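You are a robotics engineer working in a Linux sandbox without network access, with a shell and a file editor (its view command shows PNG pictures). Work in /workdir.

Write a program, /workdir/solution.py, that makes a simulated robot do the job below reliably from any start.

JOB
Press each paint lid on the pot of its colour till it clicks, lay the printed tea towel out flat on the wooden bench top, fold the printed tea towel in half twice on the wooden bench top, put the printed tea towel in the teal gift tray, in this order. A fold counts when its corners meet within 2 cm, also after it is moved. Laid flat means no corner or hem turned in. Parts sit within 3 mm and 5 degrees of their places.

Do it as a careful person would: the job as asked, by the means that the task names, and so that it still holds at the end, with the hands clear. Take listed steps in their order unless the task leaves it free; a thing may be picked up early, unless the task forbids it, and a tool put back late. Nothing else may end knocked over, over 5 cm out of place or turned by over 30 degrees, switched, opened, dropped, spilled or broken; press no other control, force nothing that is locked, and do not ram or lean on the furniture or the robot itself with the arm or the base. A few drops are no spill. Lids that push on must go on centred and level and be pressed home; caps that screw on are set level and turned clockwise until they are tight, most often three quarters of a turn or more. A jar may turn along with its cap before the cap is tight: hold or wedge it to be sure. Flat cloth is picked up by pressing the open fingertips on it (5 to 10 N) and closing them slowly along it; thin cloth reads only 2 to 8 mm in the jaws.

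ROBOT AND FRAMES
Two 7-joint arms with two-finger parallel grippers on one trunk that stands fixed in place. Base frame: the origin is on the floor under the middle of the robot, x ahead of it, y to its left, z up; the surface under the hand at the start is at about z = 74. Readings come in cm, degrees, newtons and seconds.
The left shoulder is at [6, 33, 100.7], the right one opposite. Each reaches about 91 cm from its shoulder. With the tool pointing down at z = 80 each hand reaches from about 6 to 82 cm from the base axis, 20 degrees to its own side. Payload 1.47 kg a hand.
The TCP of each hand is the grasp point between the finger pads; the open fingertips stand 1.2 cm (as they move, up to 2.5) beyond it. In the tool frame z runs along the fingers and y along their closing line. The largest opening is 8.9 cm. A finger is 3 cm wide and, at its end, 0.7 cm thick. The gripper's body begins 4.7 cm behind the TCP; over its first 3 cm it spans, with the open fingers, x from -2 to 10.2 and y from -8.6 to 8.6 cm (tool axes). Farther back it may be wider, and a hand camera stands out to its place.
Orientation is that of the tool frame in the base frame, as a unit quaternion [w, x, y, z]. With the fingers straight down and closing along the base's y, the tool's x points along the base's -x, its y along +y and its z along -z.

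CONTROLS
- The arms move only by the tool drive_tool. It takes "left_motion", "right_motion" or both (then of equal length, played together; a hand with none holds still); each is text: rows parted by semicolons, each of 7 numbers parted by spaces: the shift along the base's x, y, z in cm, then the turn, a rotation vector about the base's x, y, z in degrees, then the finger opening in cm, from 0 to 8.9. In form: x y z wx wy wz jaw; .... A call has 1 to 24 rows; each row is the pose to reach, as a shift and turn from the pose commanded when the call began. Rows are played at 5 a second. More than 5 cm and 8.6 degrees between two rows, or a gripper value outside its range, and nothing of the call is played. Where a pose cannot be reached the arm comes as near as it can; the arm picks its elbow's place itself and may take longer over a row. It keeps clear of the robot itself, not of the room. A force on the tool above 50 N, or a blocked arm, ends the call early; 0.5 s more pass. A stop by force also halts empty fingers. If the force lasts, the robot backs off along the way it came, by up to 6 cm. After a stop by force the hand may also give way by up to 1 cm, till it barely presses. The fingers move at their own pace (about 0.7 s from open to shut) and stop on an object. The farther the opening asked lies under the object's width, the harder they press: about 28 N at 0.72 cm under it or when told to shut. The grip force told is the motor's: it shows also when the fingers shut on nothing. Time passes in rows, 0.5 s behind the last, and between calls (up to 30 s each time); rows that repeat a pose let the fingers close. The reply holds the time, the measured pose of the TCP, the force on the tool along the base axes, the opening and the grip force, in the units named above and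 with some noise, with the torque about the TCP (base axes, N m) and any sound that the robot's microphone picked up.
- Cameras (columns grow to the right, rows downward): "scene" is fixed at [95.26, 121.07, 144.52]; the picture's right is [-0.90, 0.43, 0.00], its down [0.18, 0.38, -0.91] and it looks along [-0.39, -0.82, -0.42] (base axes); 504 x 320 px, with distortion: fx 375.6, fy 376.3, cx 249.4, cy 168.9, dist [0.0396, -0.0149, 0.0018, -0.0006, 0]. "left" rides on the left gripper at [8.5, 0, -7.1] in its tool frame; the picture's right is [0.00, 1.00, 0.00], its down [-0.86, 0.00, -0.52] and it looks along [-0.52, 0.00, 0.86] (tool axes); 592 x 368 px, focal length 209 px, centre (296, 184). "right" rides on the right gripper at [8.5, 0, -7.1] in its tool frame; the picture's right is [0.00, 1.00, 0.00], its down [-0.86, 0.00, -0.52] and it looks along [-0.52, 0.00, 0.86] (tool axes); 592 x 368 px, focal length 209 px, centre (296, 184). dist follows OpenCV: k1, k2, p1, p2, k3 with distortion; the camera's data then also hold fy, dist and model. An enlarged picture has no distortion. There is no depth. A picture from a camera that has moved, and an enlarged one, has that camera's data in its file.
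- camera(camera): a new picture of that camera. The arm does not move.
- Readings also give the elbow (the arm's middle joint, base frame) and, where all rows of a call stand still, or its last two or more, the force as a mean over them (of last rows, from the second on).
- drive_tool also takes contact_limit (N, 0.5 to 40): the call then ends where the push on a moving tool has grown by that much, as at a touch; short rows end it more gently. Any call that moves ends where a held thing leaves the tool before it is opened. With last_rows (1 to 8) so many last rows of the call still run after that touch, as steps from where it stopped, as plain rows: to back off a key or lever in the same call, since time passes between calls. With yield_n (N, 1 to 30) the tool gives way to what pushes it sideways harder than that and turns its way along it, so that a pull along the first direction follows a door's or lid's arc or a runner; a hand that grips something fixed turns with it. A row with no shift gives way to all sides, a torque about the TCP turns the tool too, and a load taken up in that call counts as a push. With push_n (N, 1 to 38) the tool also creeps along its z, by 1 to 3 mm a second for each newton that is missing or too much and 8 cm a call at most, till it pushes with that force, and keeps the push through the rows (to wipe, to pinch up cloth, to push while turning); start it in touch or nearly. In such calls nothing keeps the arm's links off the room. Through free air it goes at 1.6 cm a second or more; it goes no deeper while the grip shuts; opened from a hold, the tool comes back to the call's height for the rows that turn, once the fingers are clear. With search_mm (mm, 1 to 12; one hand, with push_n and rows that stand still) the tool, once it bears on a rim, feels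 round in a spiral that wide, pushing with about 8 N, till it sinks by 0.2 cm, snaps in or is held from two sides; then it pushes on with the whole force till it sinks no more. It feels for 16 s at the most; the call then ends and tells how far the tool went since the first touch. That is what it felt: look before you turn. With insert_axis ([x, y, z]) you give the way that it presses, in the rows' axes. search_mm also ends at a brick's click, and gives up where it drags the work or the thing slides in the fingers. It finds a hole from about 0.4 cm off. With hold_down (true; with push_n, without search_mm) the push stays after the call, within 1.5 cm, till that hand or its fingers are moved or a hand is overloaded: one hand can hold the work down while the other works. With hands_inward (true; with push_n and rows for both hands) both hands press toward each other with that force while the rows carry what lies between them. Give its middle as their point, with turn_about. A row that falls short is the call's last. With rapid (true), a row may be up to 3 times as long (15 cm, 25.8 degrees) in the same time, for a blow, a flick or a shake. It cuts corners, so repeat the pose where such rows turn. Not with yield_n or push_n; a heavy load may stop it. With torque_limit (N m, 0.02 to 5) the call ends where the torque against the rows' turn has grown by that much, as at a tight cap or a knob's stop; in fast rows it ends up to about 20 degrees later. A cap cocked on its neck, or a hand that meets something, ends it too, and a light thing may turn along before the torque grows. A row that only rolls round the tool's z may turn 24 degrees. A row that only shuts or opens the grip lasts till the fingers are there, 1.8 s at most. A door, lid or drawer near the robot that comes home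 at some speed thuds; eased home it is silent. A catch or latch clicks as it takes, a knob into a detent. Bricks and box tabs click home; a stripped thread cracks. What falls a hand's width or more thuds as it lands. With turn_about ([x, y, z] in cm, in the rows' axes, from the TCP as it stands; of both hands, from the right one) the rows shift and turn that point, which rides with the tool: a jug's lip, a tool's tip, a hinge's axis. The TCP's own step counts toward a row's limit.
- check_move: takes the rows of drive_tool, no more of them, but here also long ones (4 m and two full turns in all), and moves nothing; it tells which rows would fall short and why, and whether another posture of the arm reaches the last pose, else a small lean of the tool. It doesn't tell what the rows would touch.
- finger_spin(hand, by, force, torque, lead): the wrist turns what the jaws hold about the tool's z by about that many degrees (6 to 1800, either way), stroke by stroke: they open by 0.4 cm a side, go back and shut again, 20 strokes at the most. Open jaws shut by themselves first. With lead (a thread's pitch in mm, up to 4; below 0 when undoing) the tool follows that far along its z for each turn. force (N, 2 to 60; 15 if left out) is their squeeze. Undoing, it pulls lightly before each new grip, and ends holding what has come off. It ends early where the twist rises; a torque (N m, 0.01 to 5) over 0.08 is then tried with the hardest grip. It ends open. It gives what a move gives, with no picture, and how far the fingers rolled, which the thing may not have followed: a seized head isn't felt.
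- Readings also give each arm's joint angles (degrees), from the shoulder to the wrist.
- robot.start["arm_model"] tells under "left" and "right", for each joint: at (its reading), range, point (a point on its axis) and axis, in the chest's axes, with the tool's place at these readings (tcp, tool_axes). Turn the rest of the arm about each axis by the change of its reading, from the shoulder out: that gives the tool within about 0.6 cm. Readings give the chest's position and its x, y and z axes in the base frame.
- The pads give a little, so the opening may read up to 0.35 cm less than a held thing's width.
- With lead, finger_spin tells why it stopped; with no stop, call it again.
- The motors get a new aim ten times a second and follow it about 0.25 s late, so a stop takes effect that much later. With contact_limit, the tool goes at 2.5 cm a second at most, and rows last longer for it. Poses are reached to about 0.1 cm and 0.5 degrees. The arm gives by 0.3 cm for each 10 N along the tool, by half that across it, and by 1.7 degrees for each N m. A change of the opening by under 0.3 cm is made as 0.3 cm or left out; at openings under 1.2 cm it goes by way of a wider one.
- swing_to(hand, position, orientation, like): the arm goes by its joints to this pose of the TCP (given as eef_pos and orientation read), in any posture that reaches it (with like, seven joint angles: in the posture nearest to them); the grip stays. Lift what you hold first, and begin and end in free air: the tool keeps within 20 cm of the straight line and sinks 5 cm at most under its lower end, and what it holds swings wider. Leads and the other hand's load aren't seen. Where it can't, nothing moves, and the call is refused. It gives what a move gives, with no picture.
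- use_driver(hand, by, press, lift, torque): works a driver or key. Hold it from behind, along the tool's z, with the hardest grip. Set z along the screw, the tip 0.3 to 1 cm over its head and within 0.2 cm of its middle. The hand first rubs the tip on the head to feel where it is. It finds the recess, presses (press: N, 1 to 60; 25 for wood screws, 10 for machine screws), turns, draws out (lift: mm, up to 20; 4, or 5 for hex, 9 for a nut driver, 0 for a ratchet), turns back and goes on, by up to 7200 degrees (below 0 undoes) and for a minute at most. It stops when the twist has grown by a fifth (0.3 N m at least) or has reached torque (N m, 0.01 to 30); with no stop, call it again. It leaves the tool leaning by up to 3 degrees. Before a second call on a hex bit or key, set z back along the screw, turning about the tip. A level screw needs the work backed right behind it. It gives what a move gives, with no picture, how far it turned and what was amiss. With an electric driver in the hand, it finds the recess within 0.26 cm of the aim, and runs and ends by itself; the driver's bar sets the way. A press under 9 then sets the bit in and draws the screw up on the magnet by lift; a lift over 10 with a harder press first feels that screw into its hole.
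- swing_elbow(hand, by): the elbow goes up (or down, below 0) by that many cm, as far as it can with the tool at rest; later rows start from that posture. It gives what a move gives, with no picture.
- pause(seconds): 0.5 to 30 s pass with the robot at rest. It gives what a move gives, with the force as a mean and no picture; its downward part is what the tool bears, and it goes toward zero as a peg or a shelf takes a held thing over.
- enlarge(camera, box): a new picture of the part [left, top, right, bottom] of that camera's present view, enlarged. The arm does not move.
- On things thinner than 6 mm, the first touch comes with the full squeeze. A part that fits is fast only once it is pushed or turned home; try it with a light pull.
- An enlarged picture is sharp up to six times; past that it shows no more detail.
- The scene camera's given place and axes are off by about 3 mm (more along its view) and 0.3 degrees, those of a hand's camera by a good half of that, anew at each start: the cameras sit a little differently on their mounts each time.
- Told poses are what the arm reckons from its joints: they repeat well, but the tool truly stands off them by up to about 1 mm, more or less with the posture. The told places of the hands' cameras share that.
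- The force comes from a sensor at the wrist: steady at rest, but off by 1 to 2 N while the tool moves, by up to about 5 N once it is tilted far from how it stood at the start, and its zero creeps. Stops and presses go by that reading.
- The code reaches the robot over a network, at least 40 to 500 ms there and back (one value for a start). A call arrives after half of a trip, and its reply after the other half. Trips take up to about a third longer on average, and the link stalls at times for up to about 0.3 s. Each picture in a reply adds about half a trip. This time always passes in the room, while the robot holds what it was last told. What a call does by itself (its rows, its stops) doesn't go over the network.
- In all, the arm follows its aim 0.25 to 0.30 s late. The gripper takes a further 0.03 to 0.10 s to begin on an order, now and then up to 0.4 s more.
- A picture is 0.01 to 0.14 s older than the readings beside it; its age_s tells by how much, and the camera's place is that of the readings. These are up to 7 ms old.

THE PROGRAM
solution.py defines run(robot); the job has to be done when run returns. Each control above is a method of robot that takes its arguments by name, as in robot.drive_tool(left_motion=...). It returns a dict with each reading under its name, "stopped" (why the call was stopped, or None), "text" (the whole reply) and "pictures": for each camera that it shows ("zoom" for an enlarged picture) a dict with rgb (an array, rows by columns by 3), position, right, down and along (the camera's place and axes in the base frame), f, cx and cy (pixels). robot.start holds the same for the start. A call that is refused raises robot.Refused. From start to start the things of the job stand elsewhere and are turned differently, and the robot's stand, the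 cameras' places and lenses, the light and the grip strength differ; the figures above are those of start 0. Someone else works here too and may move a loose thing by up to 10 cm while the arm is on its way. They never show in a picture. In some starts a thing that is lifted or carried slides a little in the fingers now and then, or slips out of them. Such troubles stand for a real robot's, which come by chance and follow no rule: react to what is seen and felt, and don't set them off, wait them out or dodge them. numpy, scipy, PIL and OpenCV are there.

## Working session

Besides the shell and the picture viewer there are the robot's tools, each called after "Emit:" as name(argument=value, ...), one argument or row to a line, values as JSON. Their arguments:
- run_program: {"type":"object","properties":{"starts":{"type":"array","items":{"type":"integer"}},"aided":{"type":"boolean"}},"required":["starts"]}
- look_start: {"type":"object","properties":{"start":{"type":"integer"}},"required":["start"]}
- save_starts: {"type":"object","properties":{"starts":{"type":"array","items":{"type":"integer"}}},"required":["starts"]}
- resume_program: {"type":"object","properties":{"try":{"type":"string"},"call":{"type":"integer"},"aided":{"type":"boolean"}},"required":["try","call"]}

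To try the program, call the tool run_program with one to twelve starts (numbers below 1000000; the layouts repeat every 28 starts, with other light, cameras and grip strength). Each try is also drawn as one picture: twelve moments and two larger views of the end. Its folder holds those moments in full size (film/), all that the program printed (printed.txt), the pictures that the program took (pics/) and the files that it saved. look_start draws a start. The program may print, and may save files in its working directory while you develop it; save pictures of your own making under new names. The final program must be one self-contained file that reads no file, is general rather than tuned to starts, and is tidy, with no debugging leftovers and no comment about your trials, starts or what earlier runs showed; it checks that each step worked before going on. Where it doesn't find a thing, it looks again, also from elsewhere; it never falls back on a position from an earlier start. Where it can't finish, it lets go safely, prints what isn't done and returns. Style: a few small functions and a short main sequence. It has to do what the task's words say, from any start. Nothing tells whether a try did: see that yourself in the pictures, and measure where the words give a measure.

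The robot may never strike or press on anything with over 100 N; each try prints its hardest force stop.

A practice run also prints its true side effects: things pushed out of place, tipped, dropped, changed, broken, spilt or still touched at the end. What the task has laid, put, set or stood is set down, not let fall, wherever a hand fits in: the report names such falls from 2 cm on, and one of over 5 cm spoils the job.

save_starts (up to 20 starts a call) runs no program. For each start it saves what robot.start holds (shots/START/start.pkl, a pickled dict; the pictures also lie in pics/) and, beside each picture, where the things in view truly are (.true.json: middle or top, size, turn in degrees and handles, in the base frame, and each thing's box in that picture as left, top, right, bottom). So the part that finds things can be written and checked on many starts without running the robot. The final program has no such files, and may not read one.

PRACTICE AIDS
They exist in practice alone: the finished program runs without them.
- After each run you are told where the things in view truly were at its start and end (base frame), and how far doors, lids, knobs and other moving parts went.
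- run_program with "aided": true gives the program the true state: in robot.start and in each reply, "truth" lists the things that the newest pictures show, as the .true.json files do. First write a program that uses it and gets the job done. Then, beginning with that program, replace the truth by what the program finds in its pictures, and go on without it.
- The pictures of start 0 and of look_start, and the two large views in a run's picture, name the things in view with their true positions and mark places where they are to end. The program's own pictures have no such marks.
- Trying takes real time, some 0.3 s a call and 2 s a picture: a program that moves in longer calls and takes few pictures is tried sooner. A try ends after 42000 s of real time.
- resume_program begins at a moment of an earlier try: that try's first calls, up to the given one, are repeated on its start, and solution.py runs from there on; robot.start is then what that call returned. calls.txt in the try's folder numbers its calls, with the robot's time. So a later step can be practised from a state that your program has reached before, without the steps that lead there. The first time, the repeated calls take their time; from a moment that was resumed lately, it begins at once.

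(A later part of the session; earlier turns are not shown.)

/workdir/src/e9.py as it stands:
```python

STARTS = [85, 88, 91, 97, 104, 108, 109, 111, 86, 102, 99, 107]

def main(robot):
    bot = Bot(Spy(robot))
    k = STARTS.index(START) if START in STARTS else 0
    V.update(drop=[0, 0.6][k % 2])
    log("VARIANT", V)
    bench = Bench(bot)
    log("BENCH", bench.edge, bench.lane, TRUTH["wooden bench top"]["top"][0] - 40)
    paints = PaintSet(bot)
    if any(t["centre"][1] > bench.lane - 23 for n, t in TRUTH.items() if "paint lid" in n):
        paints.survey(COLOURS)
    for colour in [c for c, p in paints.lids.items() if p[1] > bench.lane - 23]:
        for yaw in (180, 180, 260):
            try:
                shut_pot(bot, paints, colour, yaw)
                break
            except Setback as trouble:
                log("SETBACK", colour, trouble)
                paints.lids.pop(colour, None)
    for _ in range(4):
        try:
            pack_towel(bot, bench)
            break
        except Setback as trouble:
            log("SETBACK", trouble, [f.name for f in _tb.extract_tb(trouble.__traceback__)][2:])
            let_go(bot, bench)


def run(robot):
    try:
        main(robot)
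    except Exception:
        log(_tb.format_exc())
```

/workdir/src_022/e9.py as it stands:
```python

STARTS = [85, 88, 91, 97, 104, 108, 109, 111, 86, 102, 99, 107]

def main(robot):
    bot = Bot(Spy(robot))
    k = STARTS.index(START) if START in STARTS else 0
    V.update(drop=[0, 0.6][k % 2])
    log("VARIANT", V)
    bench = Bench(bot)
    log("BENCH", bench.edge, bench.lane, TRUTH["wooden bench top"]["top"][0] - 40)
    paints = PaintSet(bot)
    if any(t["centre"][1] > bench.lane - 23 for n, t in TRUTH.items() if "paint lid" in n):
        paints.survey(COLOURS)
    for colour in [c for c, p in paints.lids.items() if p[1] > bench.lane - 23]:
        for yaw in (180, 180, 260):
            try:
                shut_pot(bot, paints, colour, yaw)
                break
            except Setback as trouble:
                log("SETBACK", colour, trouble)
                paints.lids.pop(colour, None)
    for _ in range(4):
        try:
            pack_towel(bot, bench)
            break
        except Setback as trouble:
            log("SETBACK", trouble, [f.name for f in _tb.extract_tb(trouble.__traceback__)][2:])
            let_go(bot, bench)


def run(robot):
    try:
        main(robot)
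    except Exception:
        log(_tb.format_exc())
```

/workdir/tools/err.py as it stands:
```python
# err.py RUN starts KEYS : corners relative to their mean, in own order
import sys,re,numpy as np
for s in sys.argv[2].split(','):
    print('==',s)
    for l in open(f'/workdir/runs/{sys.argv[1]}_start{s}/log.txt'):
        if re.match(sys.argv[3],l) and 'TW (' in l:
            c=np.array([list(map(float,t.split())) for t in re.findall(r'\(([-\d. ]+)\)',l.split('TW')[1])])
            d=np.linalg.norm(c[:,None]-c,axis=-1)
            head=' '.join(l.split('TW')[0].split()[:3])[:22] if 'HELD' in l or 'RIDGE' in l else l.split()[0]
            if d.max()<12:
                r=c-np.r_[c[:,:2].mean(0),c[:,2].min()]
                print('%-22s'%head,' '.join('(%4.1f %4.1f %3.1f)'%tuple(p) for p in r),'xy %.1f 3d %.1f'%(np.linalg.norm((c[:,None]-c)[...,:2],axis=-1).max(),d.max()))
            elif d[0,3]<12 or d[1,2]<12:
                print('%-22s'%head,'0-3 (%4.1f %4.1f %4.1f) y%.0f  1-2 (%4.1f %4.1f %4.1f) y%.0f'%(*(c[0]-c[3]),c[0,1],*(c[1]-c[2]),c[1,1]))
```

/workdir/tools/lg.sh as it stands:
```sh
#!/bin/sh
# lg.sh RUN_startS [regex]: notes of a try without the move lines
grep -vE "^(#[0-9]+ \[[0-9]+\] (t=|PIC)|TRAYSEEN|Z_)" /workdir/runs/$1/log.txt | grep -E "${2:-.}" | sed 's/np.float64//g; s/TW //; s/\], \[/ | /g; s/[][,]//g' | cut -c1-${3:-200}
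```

```bash
cd /workdir && cut -c1-360 runs/024*/log.txt
```

```text
#1 [11] t=4.5  l n=15 [82.26, 12.39, 77.15, 90.08, 19.3, -5.28] F[0.1, 0.9, 0.2] w8.88 j7=-85 |   
#2 [22] t=9.5  l n=17 [82.67, 12.95, 79.81, 90.08, 19.3, -5.28] F[-0.2, 0.5, 0.4] w8.88 j7=-85 |   
[24.7, 64.3, -21.2, 50.9, 24.5, 48.0, -85.1]
#3 [35] t=14.8  l n=22 [82.64, 13.0, 80.01, 89.92, 19.21, -5.39] F[-0.2, 0.4, -0.3] w8.88 j7=-86 |   
[25.6, 64.5, -23.6, 50.9, 27.1, 48.6, -86.0]
#4 [48] t=19.9  l n=22 [82.73, 13.02, 79.98, 90.08, 19.3, -5.28] F[-0.1, 0.3, 0.0] w8.88 j7=-85 |   
[25.1, 64.6, -22.7, 50.4, 26.1, 48.6, -85.6]
#5 [59] t=25.1  l n=22 [82.68, 12.97, 80.05, 89.92, 19.29, -5.31] F[-0.5, 0.3, 0.1] w8.88 j7=-81 |   
[20.2, 62.8, -11.7, 51.4, 13.8, 46.7, -81.2]
#6 [64] t=26.8  l n=4 [70.06, 12.0, 90.03, 120.14, 15.12, -4.86] F[-0.3, 0.4, 0.2] w8.88 j7=-49 |   
[34.1, 30.7, -20.0, 89.1, 13.8, 46.4, -49.9]
#7 [67] t=27.8 swing_elbow l n=1 [70.03, 12.02, 89.96, 120.04, 15.01, -4.81] F[0.0, 0.5, -0.1] w8.88 j7=-49 | {'hand': 'left', 'by': 15}  ['left hand out of reach, approached as far as the arm can: row 1']
[34.1, 30.9, -20.0, 89.0, 13.8, 46.5, -49.9]
#8 [71] t=30.2  l n=8 [60.01, 12.02, 95.07, 179.77, 0.23, -0.12] F[0.1, 0.2, 0.1] w8.88 j7=12 |   
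[47.3, 23.9, -32.6, 88.2, 13.4, 71.6, 12.6]
```

```bash
cd /workdir && python - <<'E'
p='src/e9.py'; s=open(p).read()
s=s.replace('[85, 88, 91, 97, 104, 108, 109, 111, 86, 102, 99, 107]','[113, 141, 116, 144, 132, 160, 137, 165, 139, 119, 136, 125]').replace('V.update(drop=[0, 0.6][k % 2])','V.update(drop=[1.6, 2.8][k % 2], hang=[13.6, 12.2][k // 2 % 2])')
open(p,'w').write(s)
E
tools/mk.sh e9; rm -rf src_025; cp -r src src_025
```

```text
(no output)
```

Emit:
run_program(
  starts=[113,141,116,144,132,160,137,165,139,119,136,125],
  aided=true,
)

```text
start 113: the program ran to its end; ended at 380 s after 178 calls; force stops 0; side effects: none; picture: runs/025_start113/film.png
truly, at the start (base frame, cm): red paint lid middle [42.4, -52.3, 75.5], turned -168.0 degrees; yellow paint lid middle [56.9, -65.4, 74.6], turned -110.0 degrees; blue paint lid middle [44.1, -61.1, 74.6], turned 162.0 degrees; orange paint lid middle [50.0, -47.0, 75.5], turned 10.0 degrees; black paint lid middle [43.1, -36.4, 74.6], turned -105.0 degrees; printed tea towel middle [77.2, 37.0, 76.0], its own corners [[81.7, 43.6, 74.1], [74.3, 42.7, 74.1], [78.6, 38.8, 74.8], [80.2, 42.9, 75.3]], 21% lying open; wooden bench top top [72.3, -12.8, 74.0], turned 90.0 degrees; towel tray top [44.8, 27.6, 74.4], turned -88.0 degrees; teal gift tray middle [44.8, 27.6, 75.7], turned -88.0 degrees; paint set middle [65.3, -48.8, 76.1], turned -90.0 degrees; lid board middle [46.3, -49.8, 74.4], turned -90.0 degrees
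truly, at the end (base frame, cm): red paint lid middle [42.4, -52.3, 75.5], turned -168.0 degrees; yellow paint lid middle [56.9, -65.4, 74.6], turned -110.0 degrees; green paint lid middle [33.5, -46.1, 74.6], turned -35.0 degrees; blue paint lid middle [44.1, -61.1, 74.6], turned 162.0 degrees; orange paint lid middle [50.0, -47.0, 75.5], turned 10.0 degrees; black paint lid middle [43.1, -36.4, 74.6], turned -105.0 degrees; printed tea towel middle [60.7, -7.8, 74.3], its own corners [[35.0, -24.6, 74.1], [37.8, 10.5, 74.3], [83.5, 7.4, 74.1], [83.9, -24.5, 74.8]], 91% lying open; wooden bench top top [72.3, -12.8, 74.0], turned 90.0 degrees; towel tray top [44.8, 27.6, 74.4], turned -88.0 degrees; teal gift tray middle [44.8, 27.6, 75.7], turned -88.0 degrees

start 141: the program ran to its end; ended at 422 s after 202 calls; force stops 0; side effects: none; picture: runs/025_start141/film.png
truly, at the start (base frame, cm): red paint lid middle [42.4, -52.3, 75.5], turned -168.0 degrees; yellow paint lid middle [56.9, -65.4, 74.6], turned -110.0 degrees; green paint lid middle [33.5, -46.1, 74.6], turned -35.0 degrees; blue paint lid middle [44.1, -61.1, 74.6], turned 162.0 degrees; orange paint lid middle [50.0, -47.0, 75.5], turned 10.0 degrees; black paint lid middle [43.1, -36.4, 74.6], turned -105.0 degrees; printed tea towel middle [77.2, 37.0, 76.0], its own corners [[81.7, 43.6, 74.1], [74.3, 42.7, 74.1], [78.6, 38.8, 74.8], [80.2, 42.9, 75.3]], 21% lying open; wooden bench top top [72.3, -12.8, 74.0], turned 90.0 degrees; towel tray top [44.8, 27.6, 74.4], turned -88.0 degrees; teal gift tray middle [44.8, 27.6, 75.7], turned -88.0 degrees; lid board middle [46.3, -49.8, 74.4], turned -90.0 degrees; paint set middle [65.3, -48.8, 76.1], turned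 -90.0 degrees
truly, at the end (base frame, cm): red paint lid middle [42.4, -52.3, 75.5], turned -168.0 degrees; yellow paint lid middle [56.9, -65.4, 74.6], turned -110.0 degrees; green paint lid middle [33.5, -46.1, 74.6], turned -35.0 degrees; blue paint lid middle [44.1, -61.1, 74.6], turned 162.0 degrees; orange paint lid middle [50.0, -47.0, 75.5], turned 10.0 degrees; black paint lid middle [42.6, -36.4, 74.6], turned -99.0 degrees; printed tea towel middle [42.3, 30.4, 75.8], its own corners [[34.7, 23.8, 75.0], [36.1, 26.1, 74.7], [37.4, 15.7, 74.5], [36.9, 21.6, 75.5]], 26% lying open; wooden bench top top [72.3, -12.8, 74.0], turned 90.0 degrees; towel tray top [44.8, 27.6, 74.4], turned -88.0 degrees; teal gift tray middle [44.8, 27.6, 75.7], turned -88.0 degrees; lid board middle [46.3, -49.8, 74.4], turned -90.0 degrees; paint set middle [65.3, -48.8, 76.1], turned -90.0 degrees

start 116: the program ran to its end; ended at 346 s after 170 calls; force stops 0; side effects: none; picture: runs/025_start116/film.png
truly, at the start (base frame, cm): red paint lid middle [57.3, -68.1, 74.6], turned 81.0 degrees; yellow paint lid middle [45.7, -68.9, 74.6], turned -160.0 degrees; green paint lid middle [34.9, -58.0, 75.5], turned 90.0 degrees; blue paint lid middle [51.5, -39.7, 74.6], turned -115.0 degrees; orange paint lid middle [50.6, -51.9, 75.5], turned 167.0 degrees; black paint lid middle [41.9, -59.1, 75.5], turned -93.0 degrees; printed tea towel middle [67.7, 31.5, 76.0], its own corners [[72.5, 37.9, 74.1], [65.1, 37.4, 74.1], [69.1, 33.1, 74.7], [71.0, 37.3, 75.3]], 21% lying open; wooden bench top top [67.3, -17.8, 74.0], turned 90.0 degrees; towel tray top [40.8, 24.3, 74.4], turned -94.0 degrees; teal gift tray middle [40.8, 24.3, 75.7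], turned -94.0 degrees; lid board middle [41.3, -54.8, 74.4], turned -90.0 degrees; paint set middle [60.3, -53.8, 76.1], turned -90.0 degrees
truly, at the end (base frame, cm): red paint lid middle [57.3, -68.1, 74.6], turned 81.0 degrees; yellow paint lid middle [45.7, -68.9, 74.6], turned -160.0 degrees; green paint lid middle [34.9, -58.0, 75.5], turned 90.0 degrees; orange paint lid middle [50.6, -51.9, 75.5], turned 167.0 degrees; black paint lid middle [41.9, -59.1, 75.5], turned -93.0 degrees; printed tea towel middle [66.4, -17.3, 74.6], its own corners [[47.6, -40.9, 75.6], [80.3, -34.2, 74.1], [84.7, 3.1, 75.0], [55.8, 7.5, 74.1]], 80% lying open; wooden bench top top [67.3, -17.8, 74.0], turned 90.0 degrees; towel tray top [40.8, 24.3, 74.4], turned -94.0 degrees; teal gift tray middle [40.8, 24.3, 75.7], turned -94.0 degrees

start 144: the program ran to its end; ended at 336 s after 157 calls; force stops 0; side effects: none; picture: runs/025_start144/film.png
truly, at the start (base frame, cm): red paint lid middle [57.3, -68.1, 74.6], turned 81.0 degrees; yellow paint lid middle [45.7, -68.9, 74.6], turned -160.0 degrees; green paint lid middle [34.9, -58.0, 75.5], turned 90.0 degrees; blue paint lid middle [51.5, -39.7, 74.6], turned -115.0 degrees; orange paint lid middle [50.6, -51.9, 75.5], turned 167.0 degrees; black paint lid middle [41.9, -59.1, 75.5], turned -93.0 degrees; printed tea towel middle [67.7, 31.5, 76.0], its own corners [[72.5, 37.9, 74.1], [65.1, 37.4, 74.1], [69.1, 33.1, 74.7], [71.0, 37.3, 75.3]], 21% lying open; wooden bench top top [67.3, -17.8, 74.0], turned 90.0 degrees; towel tray top [40.8, 24.3, 74.4], turned -94.0 degrees; teal gift tray middle [40.8, 24.3, 75.7], turned -94.0 degrees; paint set middle [60.3, -53.8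, 76.1], turned -90.0 degrees; lid board middle [41.3, -54.8, 74.4], turned -90.0 degrees
truly, at the end (base frame, cm): red paint lid middle [57.3, -68.1, 74.6], turned 81.0 degrees; yellow paint lid middle [45.7, -68.9, 74.6], turned -160.0 degrees; green paint lid middle [34.9, -58.0, 75.5], turned 90.0 degrees; blue paint lid middle [51.5, -39.7, 74.6], turned -115.0 degrees; orange paint lid middle [50.6, -51.9, 75.5], turned 167.0 degrees; black paint lid middle [41.9, -59.1, 75.5], turned -93.0 degrees; printed tea towel middle [42.9, -17.1, 75.4], its own corners [[29.3, -38.2, 76.9], [58.6, -26.6, 75.4], [33.6, 6.2, 77.6], [47.8, -1.2, 74.1]], 38% lying open; wooden bench top top [67.3, -17.8, 74.0], turned 90.0 degrees; towel tray top [40.8, 24.3, 74.4], turned -94.0 degrees; teal gift tray middle [40.8, 24.3, 75.7], turned -94.0 degrees

start 132: the program ran to its end; ended at 307 s after 161 calls; force stops 0; side effects: none; picture: runs/025_start132/film.png
truly, at the start (base frame, cm): red paint lid middle [38.6, -46.7, 75.5], turned 157.0 degrees; yellow paint lid middle [27.2, -64.2, 74.6], turned 158.0 degrees; green paint lid middle [45.4, -44.8, 75.3], turned 11.0 degrees; blue paint lid middle [43.3, -54.0, 75.5], turned 9.0 degrees; orange paint lid middle [26.3, -47.2, 75.3], turned -168.0 degrees; black paint lid middle [23.5, -57.1, 74.6], turned -3.0 degrees; printed tea towel middle [62.5, 30.0, 76.0], its own corners [[67.8, 36.0, 74.1], [60.4, 36.1, 74.1], [64.1, 31.7, 74.8], [66.2, 35.6, 75.3]], 21% lying open; wooden bench top top [62.3, -12.8, 74.0], turned 90.0 degrees; towel tray top [34.6, 30.4, 74.4], turned -91.0 degrees; teal gift tray middle [34.6, 30.4, 75.7], turned -91.0 degrees; lid board middle [36.3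, -49.8, 74.4], turned -90.0 degrees; paint set middle [55.3, -48.8, 76.1], turned -90.0 degrees
truly, at the end (base frame, cm): red paint lid middle [38.6, -46.7, 75.5], turned 157.0 degrees; yellow paint lid middle [27.2, -64.2, 74.6], turned 158.0 degrees; green paint lid middle [45.4, -44.8, 75.3], turned 11.0 degrees; blue paint lid middle [43.3, -54.0, 75.5], turned 9.0 degrees; orange paint lid middle [26.3, -47.2, 75.3], turned -168.0 degrees; black paint lid middle [23.5, -57.1, 74.6], turned -3.0 degrees; printed tea towel middle [34.1, 32.8, 75.3], its own corners [[30.3, 37.1, 74.5], [41.4, 35.6, 76.7], [26.9, 16.7, 75.0], [26.3, 17.1, 74.5]], 27% lying open; wooden bench top top [62.3, -12.8, 74.0], turned 90.0 degrees; towel tray top [34.6, 30.4, 74.4], turned -91.0 degrees; teal gift tray middle [34.6, 30.4, 75.7], turned -91.0 degrees

start 160: the program ran to its end; ended at 284 s after 140 calls; force stops 0; side effects: none; picture: runs/025_start160/film.png
truly, at the start (base frame, cm): red paint lid middle [38.6, -46.7, 75.5], turned 157.0 degrees; yellow paint lid middle [27.2, -64.2, 74.6], turned 158.0 degrees; green paint lid middle [45.4, -44.8, 75.3], turned 11.0 degrees; blue paint lid middle [43.3, -54.0, 75.5], turned 9.0 degrees; orange paint lid middle [26.3, -47.2, 75.3], turned -168.0 degrees; black paint lid middle [23.5, -57.1, 74.6], turned -3.0 degrees; printed tea towel middle [62.5, 30.0, 76.0], its own corners [[67.8, 36.0, 74.1], [60.4, 36.1, 74.1], [64.1, 31.7, 74.8], [66.2, 35.6, 75.3]], 21% lying open; wooden bench top top [62.3, -12.8, 74.0], turned 90.0 degrees; towel tray top [34.6, 30.4, 74.4], turned -91.0 degrees; teal gift tray middle [34.6, 30.4, 75.7], turned -91.0 degrees; lid board middle [36.3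, -49.8, 74.4], turned -90.0 degrees; paint set middle [55.3, -48.8, 76.1], turned -90.0 degrees
truly, at the end (base frame, cm): red paint lid middle [38.6, -46.7, 75.5], turned 157.0 degrees; yellow paint lid middle [27.2, -64.2, 74.6], turned 158.0 degrees; green paint lid middle [45.4, -44.8, 75.3], turned 11.0 degrees; blue paint lid middle [43.3, -54.0, 75.5], turned 9.0 degrees; orange paint lid middle [26.3, -47.2, 75.3], turned -168.0 degrees; black paint lid middle [23.5, -57.1, 74.6], turned -3.0 degrees; printed tea towel middle [33.8, 30.6, 74.9], its own corners [[25.1, 17.8, 74.6], [26.4, 17.0, 74.7], [27.8, 18.1, 75.9], [23.7, 23.3, 76.8]], 27% lying open; wooden bench top top [62.3, -12.8, 74.0], turned 90.0 degrees; towel tray top [34.6, 30.4, 74.4], turned -91.0 degrees; teal gift tray middle [34.6, 30.4, 75.7], turned -91.0 degrees

start 137: the program ran to its end; ended at 85 s after 47 calls; force stops 0; side effects: none; picture: runs/025_start137/film.png
truly, at the start (base frame, cm): red paint lid middle [54.8, -43.3, 75.5], turned -3.0 degrees; yellow paint lid middle [40.5, -25.8, 74.6], turned -162.0 degrees; green paint lid middle [47.1, -43.0, 75.5], turned 147.0 degrees; blue paint lid middle [49.1, -54.5, 74.6], turned -170.0 degrees; orange paint lid middle [41.4, -56.8, 74.6], turned 84.0 degrees; black paint lid middle [40.7, -46.7, 75.3], turned 82.0 degrees; printed tea towel middle [76.2, 46.7, 76.0], its own corners [[81.1, 53.0, 74.1], [73.7, 52.6, 74.1], [77.7, 48.5, 74.8], [79.5, 52.5, 75.3]], 21% lying open; wooden bench top top [72.3, -2.8, 74.0], turned 90.0 degrees; towel tray top [44.9, 37.5, 74.4], turned -88.0 degrees; paint set middle [65.3, -38.8, 76.1], turned -90.0 degrees; lid board middle [46.3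, -39.8, 74.4], turned -90.0 degrees; teal gift tray middle [44.9, 37.5, 75.7], turned -88.0 degrees
truly, at the end (base frame, cm): red paint lid middle [54.8, -43.3, 75.5], turned -3.0 degrees; yellow paint lid middle [40.5, -25.8, 74.6], turned -162.0 degrees; green paint lid middle [47.1, -43.0, 75.5], turned 147.0 degrees; blue paint lid middle [49.1, -54.5, 74.6], turned -170.0 degrees; orange paint lid middle [41.4, -56.8, 74.6], turned 84.0 degrees; black paint lid middle [40.7, -46.7, 75.3], turned 82.0 degrees; printed tea towel middle [71.7, 13.9, 75.3], its own corners [[51.5, 7.0, 74.2], [62.1, 4.0, 76.2], [71.9, 8.1, 76.4], [61.4, 11.5, 74.2]], 27% lying open; wooden bench top top [72.3, -2.8, 74.0], turned 90.0 degrees; towel tray top [44.9, 37.5, 74.4], turned -88.0 degrees; teal gift tray middle [44.9, 37.5, 75.7], turned -88.0 degrees

start 165: the program ran to its end; ended at 327 s after 170 calls; force stops 0; side effects: none; picture: runs/025_start165/film.png
truly, at the start (base frame, cm): red paint lid middle [54.8, -43.3, 75.5], turned -3.0 degrees; yellow paint lid middle [40.5, -25.8, 74.6], turned -162.0 degrees; green paint lid middle [47.1, -43.0, 75.5], turned 147.0 degrees; blue paint lid middle [49.1, -54.5, 74.6], turned -170.0 degrees; orange paint lid middle [41.4, -56.8, 74.6], turned 84.0 degrees; black paint lid middle [40.7, -46.7, 75.3], turned 82.0 degrees; printed tea towel middle [76.2, 46.7, 76.0], its own corners [[81.1, 53.0, 74.1], [73.7, 52.6, 74.1], [77.7, 48.5, 74.8], [79.5, 52.5, 75.3]], 21% lying open; wooden bench top top [72.3, -2.8, 74.0], turned 90.0 degrees; towel tray top [44.9, 37.5, 74.4], turned -88.0 degrees; teal gift tray middle [44.9, 37.5, 75.7], turned -88.0 degrees; lid board middle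 [46.3, -39.8, 74.4], turned -90.0 degrees
truly, at the end (base frame, cm): red paint lid middle [54.8, -43.3, 75.5], turned -3.0 degrees; yellow paint lid middle [40.1, -24.3, 74.6], turned -160.0 degrees; green paint lid middle [47.1, -43.0, 75.5], turned 147.0 degrees; blue paint lid middle [49.1, -54.5, 74.6], turned -170.0 degrees; orange paint lid middle [41.4, -56.8, 74.6], turned 84.0 degrees; black paint lid middle [40.7, -46.7, 75.3], turned 82.0 degrees; printed tea towel middle [63.4, -0.6, 74.4], its own corners [[36.3, -15.1, 74.1], [43.2, 19.6, 74.1], [85.2, 14.8, 75.3], [85.4, -17.9, 75.5]], 87% lying open; wooden bench top top [72.3, -2.8, 74.0], turned 90.0 degrees; towel tray top [44.9, 37.5, 74.4], turned -88.0 degrees

start 139: the program ran to its end; ended at 349 s after 199 calls; force stops 0; side effects: none; picture: runs/025_start139/film.png
truly, at the start (base frame, cm): red paint lid middle [34.8, -36.2, 74.6], turned -83.0 degrees; yellow paint lid middle [43.3, -57.4, 75.2], turned -153.0 degrees; green paint lid middle [36.7, -56.8, 75.1], turned 102.0 degrees; blue paint lid middle [52.8, -54.6, 75.5], turned 87.0 degrees; orange paint lid middle [52.1, -45.6, 75.5], turned 80.0 degrees; black paint lid middle [66.6, -63.4, 74.6], turned 56.0 degrees; printed tea towel middle [75.0, 35.4, 76.0], its own corners [[80.6, 41.1, 74.1], [73.2, 41.6, 74.1], [76.7, 36.9, 74.8], [79.0, 40.8, 75.2]], 21% lying open; wooden bench top top [72.3, -12.8, 74.0], turned 90.0 degrees; towel tray top [45.1, 26.6, 74.4], turned -93.0 degrees; teal gift tray middle [45.1, 26.6, 75.7], turned -93.0 degrees; lid board middle [46.3, -49.8, 74.4], turned -90.0 degrees
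truly, at the end (base frame, cm): red paint lid middle [34.4, -36.4, 74.6], turned -83.0 degrees; yellow paint lid middle [43.3, -57.4, 75.2], turned -153.0 degrees; green paint lid middle [36.7, -56.8, 75.1], turned 102.0 degrees; blue paint lid middle [52.8, -54.6, 75.5], turned 87.0 degrees; orange paint lid middle [52.1, -45.6, 75.5], turned 80.0 degrees; black paint lid middle [66.6, -63.4, 74.6], turned 56.0 degrees; printed tea towel middle [64.9, -9.5, 74.5], its own corners [[40.1, -26.0, 74.1], [45.4, -8.2, 76.2], [82.9, 4.1, 74.1], [84.4, -24.6, 74.1]], 70% lying open; wooden bench top top [72.3, -12.8, 74.0], turned 90.0 degrees; towel tray top [45.1, 26.6, 74.4], turned -93.0 degrees; teal gift tray middle [45.1, 26.6, 75.7], turned -93.0 degrees

start 119: the program ran to its end; ended at 317 s after 173 calls; force stops 0; side effects: none; picture: runs/025_start119/film.png
truly, at the start (base frame, cm): red paint lid middle [56.6, -78.6, 74.6], turned 113.0 degrees; yellow paint lid middle [36.3, -53.1, 74.6], turned 44.0 degrees; green paint lid middle [43.4, -80.9, 74.6], turned 101.0 degrees; blue paint lid middle [45.4, -61.9, 75.5], turned 69.0 degrees; orange paint lid middle [35.4, -60.8, 75.5], turned 28.0 degrees; black paint lid middle [30.8, -71.1, 75.1], turned 17.0 degrees; printed tea towel middle [69.6, 17.8, 76.0], its own corners [[73.3, 24.8, 74.1], [66.1, 23.2, 74.1], [70.7, 19.8, 74.8], [71.8, 24.1, 75.3]], 21% lying open; wooden bench top top [67.3, -27.8, 74.0], turned 90.0 degrees; towel tray top [42.1, 11.2, 74.4], turned -91.0 degrees; teal gift tray middle [42.1, 11.2, 75.7], turned -91.0 degrees; lid board middle [41.3, -64.8, 74.4], turned -90.0 degrees
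truly, at the end (base frame, cm): red paint lid middle [56.6, -78.6, 74.6], turned 113.0 degrees; yellow paint lid middle [36.5, -53.1, 74.6], turned 44.0 degrees; green paint lid middle [43.4, -80.9, 74.6], turned 101.0 degrees; blue paint lid middle [45.4, -61.9, 75.5], turned 69.0 degrees; orange paint lid middle [35.4, -60.8, 75.5], turned 28.0 degrees; black paint lid middle [30.8, -71.1, 75.1], turned 17.0 degrees; printed tea towel middle [61.5, -24.6, 74.7], its own corners [[33.9, -34.6, 74.1], [43.8, -15.2, 74.1], [77.4, -7.6, 74.4], [81.6, -40.3, 74.1]], 57% lying open; wooden bench top top [67.3, -27.8, 74.0], turned 90.0 degrees; towel tray top [42.1, 11.2, 74.4], turned -91.0 degrees

start 136: the program ran to its end; ended at 301 s after 145 calls; force stops 0; side effects: none; picture: runs/025_start136/film.png
truly, at the start (base frame, cm): red paint lid middle [43.4, -45.1, 75.5], turned -151.0 degrees; yellow paint lid middle [27.1, -66.1, 74.6], turned 152.0 degrees; green paint lid middle [30.4, -48.8, 75.5], turned 130.0 degrees; blue paint lid middle [49.6, -63.5, 74.6], turned -60.0 degrees; orange paint lid middle [27.2, -42.2, 75.1], turned -1.0 degrees; black paint lid middle [36.3, -62.8, 74.6], turned -109.0 degrees; printed tea towel middle [63.2, 34.3, 76.0], its own corners [[67.9, 40.7, 74.1], [60.5, 40.2, 74.1], [64.6, 36.1, 74.8], [66.4, 40.2, 75.3]], 21% lying open; wooden bench top top [62.3, -12.8, 74.0], turned 90.0 degrees; towel tray top [35.1, 28.4, 74.4], turned -92.0 degrees; teal gift tray middle [35.1, 28.4, 75.7], turned -92.0 degrees; lid board middle [37.6, -48.7, 74.4], turned -86.0 degrees; paint set middle [55.3, -48.8, 76.1], turned -90.0 degrees
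truly, at the end (base frame, cm): red paint lid middle [43.4, -45.1, 75.5], turned -151.0 degrees; yellow paint lid middle [27.1, -66.1, 74.6], turned 152.0 degrees; green paint lid middle [30.4, -48.8, 75.5], turned 130.0 degrees; blue paint lid middle [49.6, -63.5, 74.6], turned -60.0 degrees; orange paint lid middle [27.2, -42.2, 75.1], turned -1.0 degrees; black paint lid middle [36.3, -62.8, 74.6], turned -109.0 degrees; printed tea towel middle [54.6, -10.6, 74.3], its own corners [[79.5, 3.1, 74.1], [78.0, -26.6, 74.1], [29.2, -26.1, 74.3], [33.9, 8.5, 74.1]], 88% lying open; wooden bench top top [62.3, -12.8, 74.0], turned 90.0 degrees; towel tray top [35.1, 28.4, 74.4], turned -92.0 degrees

start 125: the program ran to its end; ended at 363 s after 175 calls; force stops 0; side effects: none; picture: runs/025_start125/film.png
truly, at the start (base frame, cm): red paint lid middle [44.7, -54.8, 74.6], turned -45.0 degrees; yellow paint lid middle [22.2, -28.8, 74.6], turned -169.0 degrees; green paint lid middle [29.9, -46.0, 75.5], turned -41.0 degrees; blue paint lid middle [31.4, -27.4, 74.6], turned 94.0 degrees; black paint lid middle [32.6, -37.2, 75.5], turned -173.0 degrees; printed tea towel middle [63.6, 40.9, 76.0], its own corners [[66.8, 48.2, 74.1], [59.8, 46.1, 74.1], [64.6, 43.0, 74.8], [65.5, 47.3, 75.3]], 21% lying open; wooden bench top top [62.3, -2.8, 74.0], turned 90.0 degrees; towel tray top [36.1, 39.4, 74.4], turned -94.0 degrees; paint set middle [55.3, -38.8, 76.1], turned -90.0 degrees; lid board middle [36.3, -39.8, 74.4], turned -90.0 degrees; teal gift tray middle [36.1, 39.4, 75.7], turned -94.0 degrees
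truly, at the end (base frame, cm): red paint lid middle [44.7, -54.8, 74.6], turned -45.0 degrees; yellow paint lid middle [22.2, -28.8, 74.6], turned -169.0 degrees; green paint lid middle [29.9, -46.0, 75.5], turned -41.0 degrees; blue paint lid middle [31.4, -27.4, 74.6], turned 94.0 degrees; orange paint lid middle [29.6, -53.0, 74.6], turned 85.0 degrees; black paint lid middle [32.6, -37.2, 75.5], turned -173.0 degrees; printed tea towel middle [56.5, 10.2, 75.2], its own corners [[46.6, 14.6, 74.1], [52.3, 19.7, 76.4], [57.9, -7.4, 77.5], [48.2, -6.9, 74.8]], 33% lying open; wooden bench top top [62.3, -2.8, 74.0], turned 90.0 degrees; towel tray top [36.1, 39.4, 74.4], turned -94.0 degrees
```

```bash
cd /workdir; python tools/err.py 025 113,141,116,144,132,160,137,165,139,119,136,125 "FOLDED|TAILS|END |HUNG"; for s in 113 141 116 144 132 160 137 165 139 119 136 125; do echo "== $s"; tools/lg.sh 025_start$s "VIEW_flat [1-9]|SETBACK|NOTE|Error" 112; done
```

```text
== 113
== 141
FOLDED                 0-3 (-3.0  0.1  0.1) y-28  1-2 (-0.3  1.8 -0.9) y7
TAILS                  0-3 (-0.2 -2.8 -0.7) y-18  1-2 (-0.2  0.4 -1.4) y-16
FOLDED                 (-0.5 -0.9 0.0) ( 0.1 -0.4 0.0) ( 0.7 -0.6 1.1) (-0.2  2.0 0.4) xy 2.9 3d 2.9
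HUNG                   0-3 ( 1.4  4.6 -2.4) y24  1-2 ( 5.9 11.1 -6.2) y26
END                    (-1.6  2.0 0.5) (-0.2  4.3 0.2) ( 1.1 -6.1 0.0) ( 0.6 -0.2 1.0) xy 10.5 3d 10.5
== 116
== 144
== 132
FOLDED                 0-3 ( 0.5 -2.0 -0.7) y-26  1-2 ( 1.3 -3.7  3.2) y6
== 160
FOLDED                 0-3 (-3.4  0.5 -1.0) y-25  1-2 (-0.6  1.6 -1.4) y10
TAILS                  0-3 ( 0.2 -3.7  0.7) y-17  1-2 (-0.1 -0.2 -1.3) y-13
FOLDED                 (-0.9 -0.9 0.2) ( 0.4 -1.6 0.3) ( 1.4 -0.5 1.7) (-0.9  3.0 0.0) xy 4.8 3d 4.8
HUNG                   (-0.3 -1.2 1.5) (-0.4 -2.1 3.4) (-2.7 -0.9 4.6) ( 3.4  4.0 0.0) xy 7.8 3d 9.1
END                    (-0.6 -1.2 0.0) ( 0.6 -2.1 0.1) ( 2.1 -0.9 1.3) (-2.1  4.2 2.2) xy 6.9 3d 7.2
== 137
== 165
== 139
== 119
== 136
== 125
FOLDED                 0-3 (-1.2  0.5  0.4) y-18  1-2 (-0.4  0.8 -0.9) y16
== 113
NOTE U30.7/6.7/0.12
VIEW_flat 1 False 90.0 0.95 (36.4 -27.3 0.1) (38.0 7.9 0.1) (85.6 5.0 0.3) (86.0 -25.6 0.7) xy 58.9 xyz 58.9 ope
NOTE U30.9/4.4/-0.01
VIEW_flat 2 False 90.0 0.97 (82.1 -26.1 0.7) (82.7 8.4 0.4) (38.3 8.2 0.5) (39.1 -26.5 0.1) xy 55.8 xyz 55.8 ope
NOTE U30.9/3.2/-0.01
VIEW_flat 3 False 90.0 0.97 (38.7 -28.2 0.1) (37.8 6.9 0.1) (82.4 8.5 0.9) (82.0 -26.1 0.3) xy 57.1 xyz 57.1 ope
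NOTE U30.9/3.7/-0.01
VIEW_flat 4 False False 0.98 (82.6 -27.0 0.6) (82.5 7.7 0.3) (38.0 8.4 0.1) (38.5 -26.9 0.1) xy 56.9 xyz 56.9 op
NOTE U33.3/1.9/-0.04
VIEW_flat 5 False 90.0 0.94 (35.0 -24.6 0.1) (37.8 10.5 0.3) (83.5 7.4 0.1) (83.9 -24.5 0.8) xy 58.1 xyz 58.1 op
    raise TimeoutError("late")
TimeoutError: late
== 141
NOTE U32.1/4.1/0.04
VIEW_flat 1 False 90.0 0.73 (39.2 -19.0 0.1) (53.1 12.0 0.1) (84.6 5.8 1.6) (87.0 -24.3 0.1) xy 51.7 xyz 51.8 op
NOTE U30.9/7.0/0.02
VIEW_flat 2 False 90.0 0.94 (81.2 -26.2 0.6) (82.1 8.5 0.3) (39.2 5.3 0.7) (42.6 -28.8 0.1) xy 54.3 xyz 54.3 ope
NOTE U30.9/2.5/0.00
VIEW_flat 3 False 90.0 0.96 (39.9 -29.1 0.4) (38.7 6.3 0.1) (80.5 7.5 0.7) (80.8 -25.5 0.6) xy 54.7 xyz 54.7 ope
NOTE U30.9/2.3/0.02
VIEW_flat 4 True False 1.05 (86.8 -26.9 1.5) (87.4 8.0 1.6) (39.4 9.9 0.5) (38.4 -24.2 0.1) xy 60.0 xyz 60.0 ope
== 116
NOTE U29.7/4.0/-0.10
VIEW_flat 1 False 90.0 0.97 (33.2 -31.5 0.1) (34.3 3.6 0.1) (75.2 2.4 1.1) (77.9 -30.5 1.7) xy 55.4 xyz 55.4 ope
NOTE U30.9/1.8/0.00
VIEW_flat 2 False 90.0 0.99 (76.7 -31.7 0.3) (78.6 3.1 0.3) (34.1 2.7 0.7) (34.7 -31.6 0.1) xy 56.0 xyz 56.0 ope
NOTE U30.9/4.1/0.02
VIEW_flat 3 False 90.0 1.01 (32.9 -33.2 0.1) (32.9 2.2 0.1) (77.1 1.6 1.7) (77.3 -31.0 1.8) xy 56.3 xyz 56.3 ope
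NOTE U30.9/1.5/-0.01
VIEW_flat 4 False False 1.0 (77.3 -32.0 0.3) (78.4 3.2 0.3) (33.9 3.2 0.7) (34.5 -31.4 0.1) xy 55.9 xyz 55.9 ope
NOTE U33.3/0.4/0.02
VIEW_flat 5 False None 0.81 (47.6 -40.9 1.6) (80.3 -34.2 0.1) (84.7 3.1 1.0) (55.8 7.5 0.1) xy 57.6 xyz 57.6 ope
    raise TimeoutError("late")
TimeoutError: late
== 144
NOTE U33.3/2.6/-0.05
VIEW_flat 1 False 90.0 1.02 (33.0 -31.0 0.1) (34.4 4.0 0.1) (83.4 1.2 0.1) (82.5 -31.7 0.3) xy 59.9 xyz 59.9 ope
NOTE U30.9/3.0/0.00
VIEW_flat 2 False 90.0 0.95 (76.8 -31.8 0.3) (77.0 3.2 0.5) (34.3 2.0 0.3) (35.4 -32.7 0.1) xy 54.9 xyz 55.0 ope
NOTE U30.9/1.5/0.01
VIEW_flat 3 False 90.0 0.98 (32.8 -32.1 0.1) (33.8 3.2 0.1) (78.1 2.5 0.7) (76.9 -32.0 0.5) xy 57.0 xyz 57.0 ope
NOTE U30.9/2.2/0.02
VIEW_flat 4 False False 1.0 (77.7 -31.8 0.3) (77.4 3.3 0.7) (33.1 3.6 0.2) (33.3 -31.6 0.1) xy 56.9 xyz 56.9 ope
SETBACK the fingers did not get the corner 'flatten' 'take_ear'
    raise TimeoutError("late")
TimeoutError: late
== 132
NOTE U31.6/9.7/0.19
VIEW_flat 1 True 90.0 1.0 (30.2 -26.6 0.1) (32.5 6.0 3.1) (79.3 8.0 0.5) (76.9 -24.2 0.1) xy 60.1 xyz 60.1 open 
== 160
NOTE U29.7/4.6/-0.13
VIEW_flat 1 False 90.0 1.05 (29.2 -25.4 0.1) (30.3 9.3 0.1) (76.9 7.6 0.1) (78.4 -25.3 0.1) xy 59.3 xyz 59.3 ope
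NOTE U30.9/2.8/0.00
VIEW_flat 2 True 90.0 1.06 (80.7 -25.3 1.3) (78.2 9.0 1.8) (31.0 7.9 1.1) (32.3 -26.0 0.9) xy 59.8 xyz 59.8 open
== 137
SETBACK a hand fell short 'flatten' 'take_diagonal' 'trail' 'take_anywhere' 'pinch' 'carry'
SETBACK a hand fell short 'flatten' 'take_diagonal' 'trail' 'take_anywhere' 'pinch' 'carry'
SETBACK a hand fell short 'flatten' 'take_diagonal' 'trail' 'take_anywhere' 'pinch' 'carry'
SETBACK a hand fell short 'flatten' 'take_diagonal' 'trail' 'take_anywhere' 'pinch' 'carry'
== 165
NOTE U31.5/8.9/0.15
VIEW_flat 1 False 90.0 0.87 (35.0 -13.8 0.3) (43.6 20.5 0.1) (84.4 15.1 0.6) (84.6 -16.7 0.6) xy 57.2 xyz 57.2 o
NOTE U30.9/4.2/0.00
VIEW_flat 2 False 90.0 1.0 (82.4 -18.9 1.4) (82.2 15.6 0.4) (39.3 16.8 0.6) (38.5 -18.2 0.1) xy 56.0 xyz 56.0 op
NOTE U30.9/1.6/0.00
VIEW_flat 3 False 90.0 0.98 (38.5 -20.0 0.8) (38.1 15.2 0.1) (79.8 15.8 1.0) (81.2 -18.8 0.3) xy 54.9 xyz 54.9 o
NOTE U30.9/3.1/0.00
VIEW_flat 4 False False 1.0 (82.9 -19.0 0.6) (82.4 16.0 0.4) (38.9 16.1 0.7) (39.3 -19.1 0.1) xy 56.3 xyz 56.3 o
NOTE U30.2/6.6/0.11
VIEW_flat 5 False 90.0 0.92 (36.3 -15.1 0.1) (43.2 19.6 0.1) (85.2 14.8 1.3) (85.4 -17.9 1.5) xy 57.3 xyz 57.3 o
    raise TimeoutError("late")
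TimeoutError: late
== 139
SETBACK the fingers did not get the corner 'flatten' 'take_ear'
NOTE U29.0/4.1/0.02
VIEW_flat 1 False 90.0 0.82 (38.2 -23.0 0.1) (46.6 11.4 0.1) (85.4 6.1 1.2) (82.3 -25.3 0.1) xy 55.4 xyz 55.5 op
NOTE U30.9/3.3/-0.01
VIEW_flat 2 False 90.0 0.96 (81.5 -26.9 0.3) (83.0 8.1 0.3) (39.0 7.2 0.7) (40.3 -27.5 1.1) xy 55.6 xyz 55.6 ope
NOTE U30.9/1.4/-0.01
VIEW_flat 3 False 90.0 0.96 (37.5 -28.2 0.1) (37.7 7.2 0.1) (81.5 7.1 0.9) (81.0 -26.6 2.0) xy 56.4 xyz 56.4 ope
NOTE U30.9/1.8/0.00
VIEW_flat 4 False False 0.97 (82.3 -27.6 0.3) (82.6 7.6 0.3) (38.6 6.9 0.7) (39.3 -27.9 0.7) xy 56.0 xyz 56.0 op
NOTE U29.7/7.3/-0.01
VIEW_flat 5 False 90.0 0.75 (40.1 -26.0 0.1) (45.4 -8.2 2.2) (82.9 4.1 0.1) (84.4 -24.6 0.1) xy 52.3 xyz 52.3 op
    raise TimeoutError("late")
TimeoutError: late
== 119
NOTE U32.1/8.0/-0.18
VIEW_flat 1 False 90.0 0.97 (33.0 -42.5 0.3) (33.4 -7.2 0.1) (75.7 -8.2 0.1) (81.9 -40.3 0.1) xy 58.7 xyz 58.7 o
NOTE U30.9/3.0/0.01
VIEW_flat 2 False 90.0 1.0 (77.5 -41.3 0.5) (75.8 -6.7 0.7) (33.8 -7.6 1.0) (34.8 -42.4 0.1) xy 55.2 xyz 55.2 op
NOTE U30.9/2.3/-0.01
VIEW_flat 3 False 90.0 1.0 (34.3 -46.4 0.1) (31.1 -11.3 0.1) (75.2 -7.2 2.3) (77.5 -40.8 0.3) xy 56.7 xyz 56.7 o
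NOTE U30.9/4.0/0.01
VIEW_flat 4 False False 1.0 (77.7 -41.3 0.4) (77.8 -6.2 0.4) (33.0 -7.4 0.1) (34.4 -42.2 0.1) xy 56.4 xyz 56.4 o
NOTE U33.0/4.7/0.01
VIEW_flat 5 False None 0.6 (33.9 -34.6 0.1) (43.8 -15.2 0.1) (77.4 -7.6 0.4) (81.6 -40.3 0.1) xy 51.2 xyz 51.2 o
    raise TimeoutError("late")
TimeoutError: late
== 136
SETBACK the fingers did not get the corner 'flatten' 'take_ear'
SETBACK the fingers did not get the corner 'flatten' 'take_ear'
NOTE U30.1/4.7/0.06
VIEW_flat 1 False 90.0 0.92 (79.5 3.1 0.1) (78.0 -26.6 0.1) (29.2 -26.1 0.3) (33.9 8.5 0.1) xy 58.2 xyz 58.2 ope
    raise TimeoutError("late")
TimeoutError: late
== 125
SETBACK the fingers did not get the towel 'flatten' 'take_diagonal' 'trail' 'take_anywhere'
SETBACK the fingers did not get the corner 'flatten' 'take_ear'
NOTE U32.1/7.4/-0.03
VIEW_flat 1 False 90.0 0.96 (29.6 -16.1 0.3) (31.2 18.7 0.1) (74.6 17.6 1.0) (74.0 -16.2 0.6) xy 56.2 xyz 56.2 o
NOTE U30.9/3.0/-0.01
VIEW_flat 2 True 90.0 1.05 (79.3 -17.2 0.1) (78.3 17.5 1.6) (29.9 18.2 0.6) (29.8 -16.9 0.1) xy 60.8 xyz 60.8 op
SETBACK the lower half is out of shape 'second_fold'
    raise TimeoutError("late")
TimeoutError: late
```

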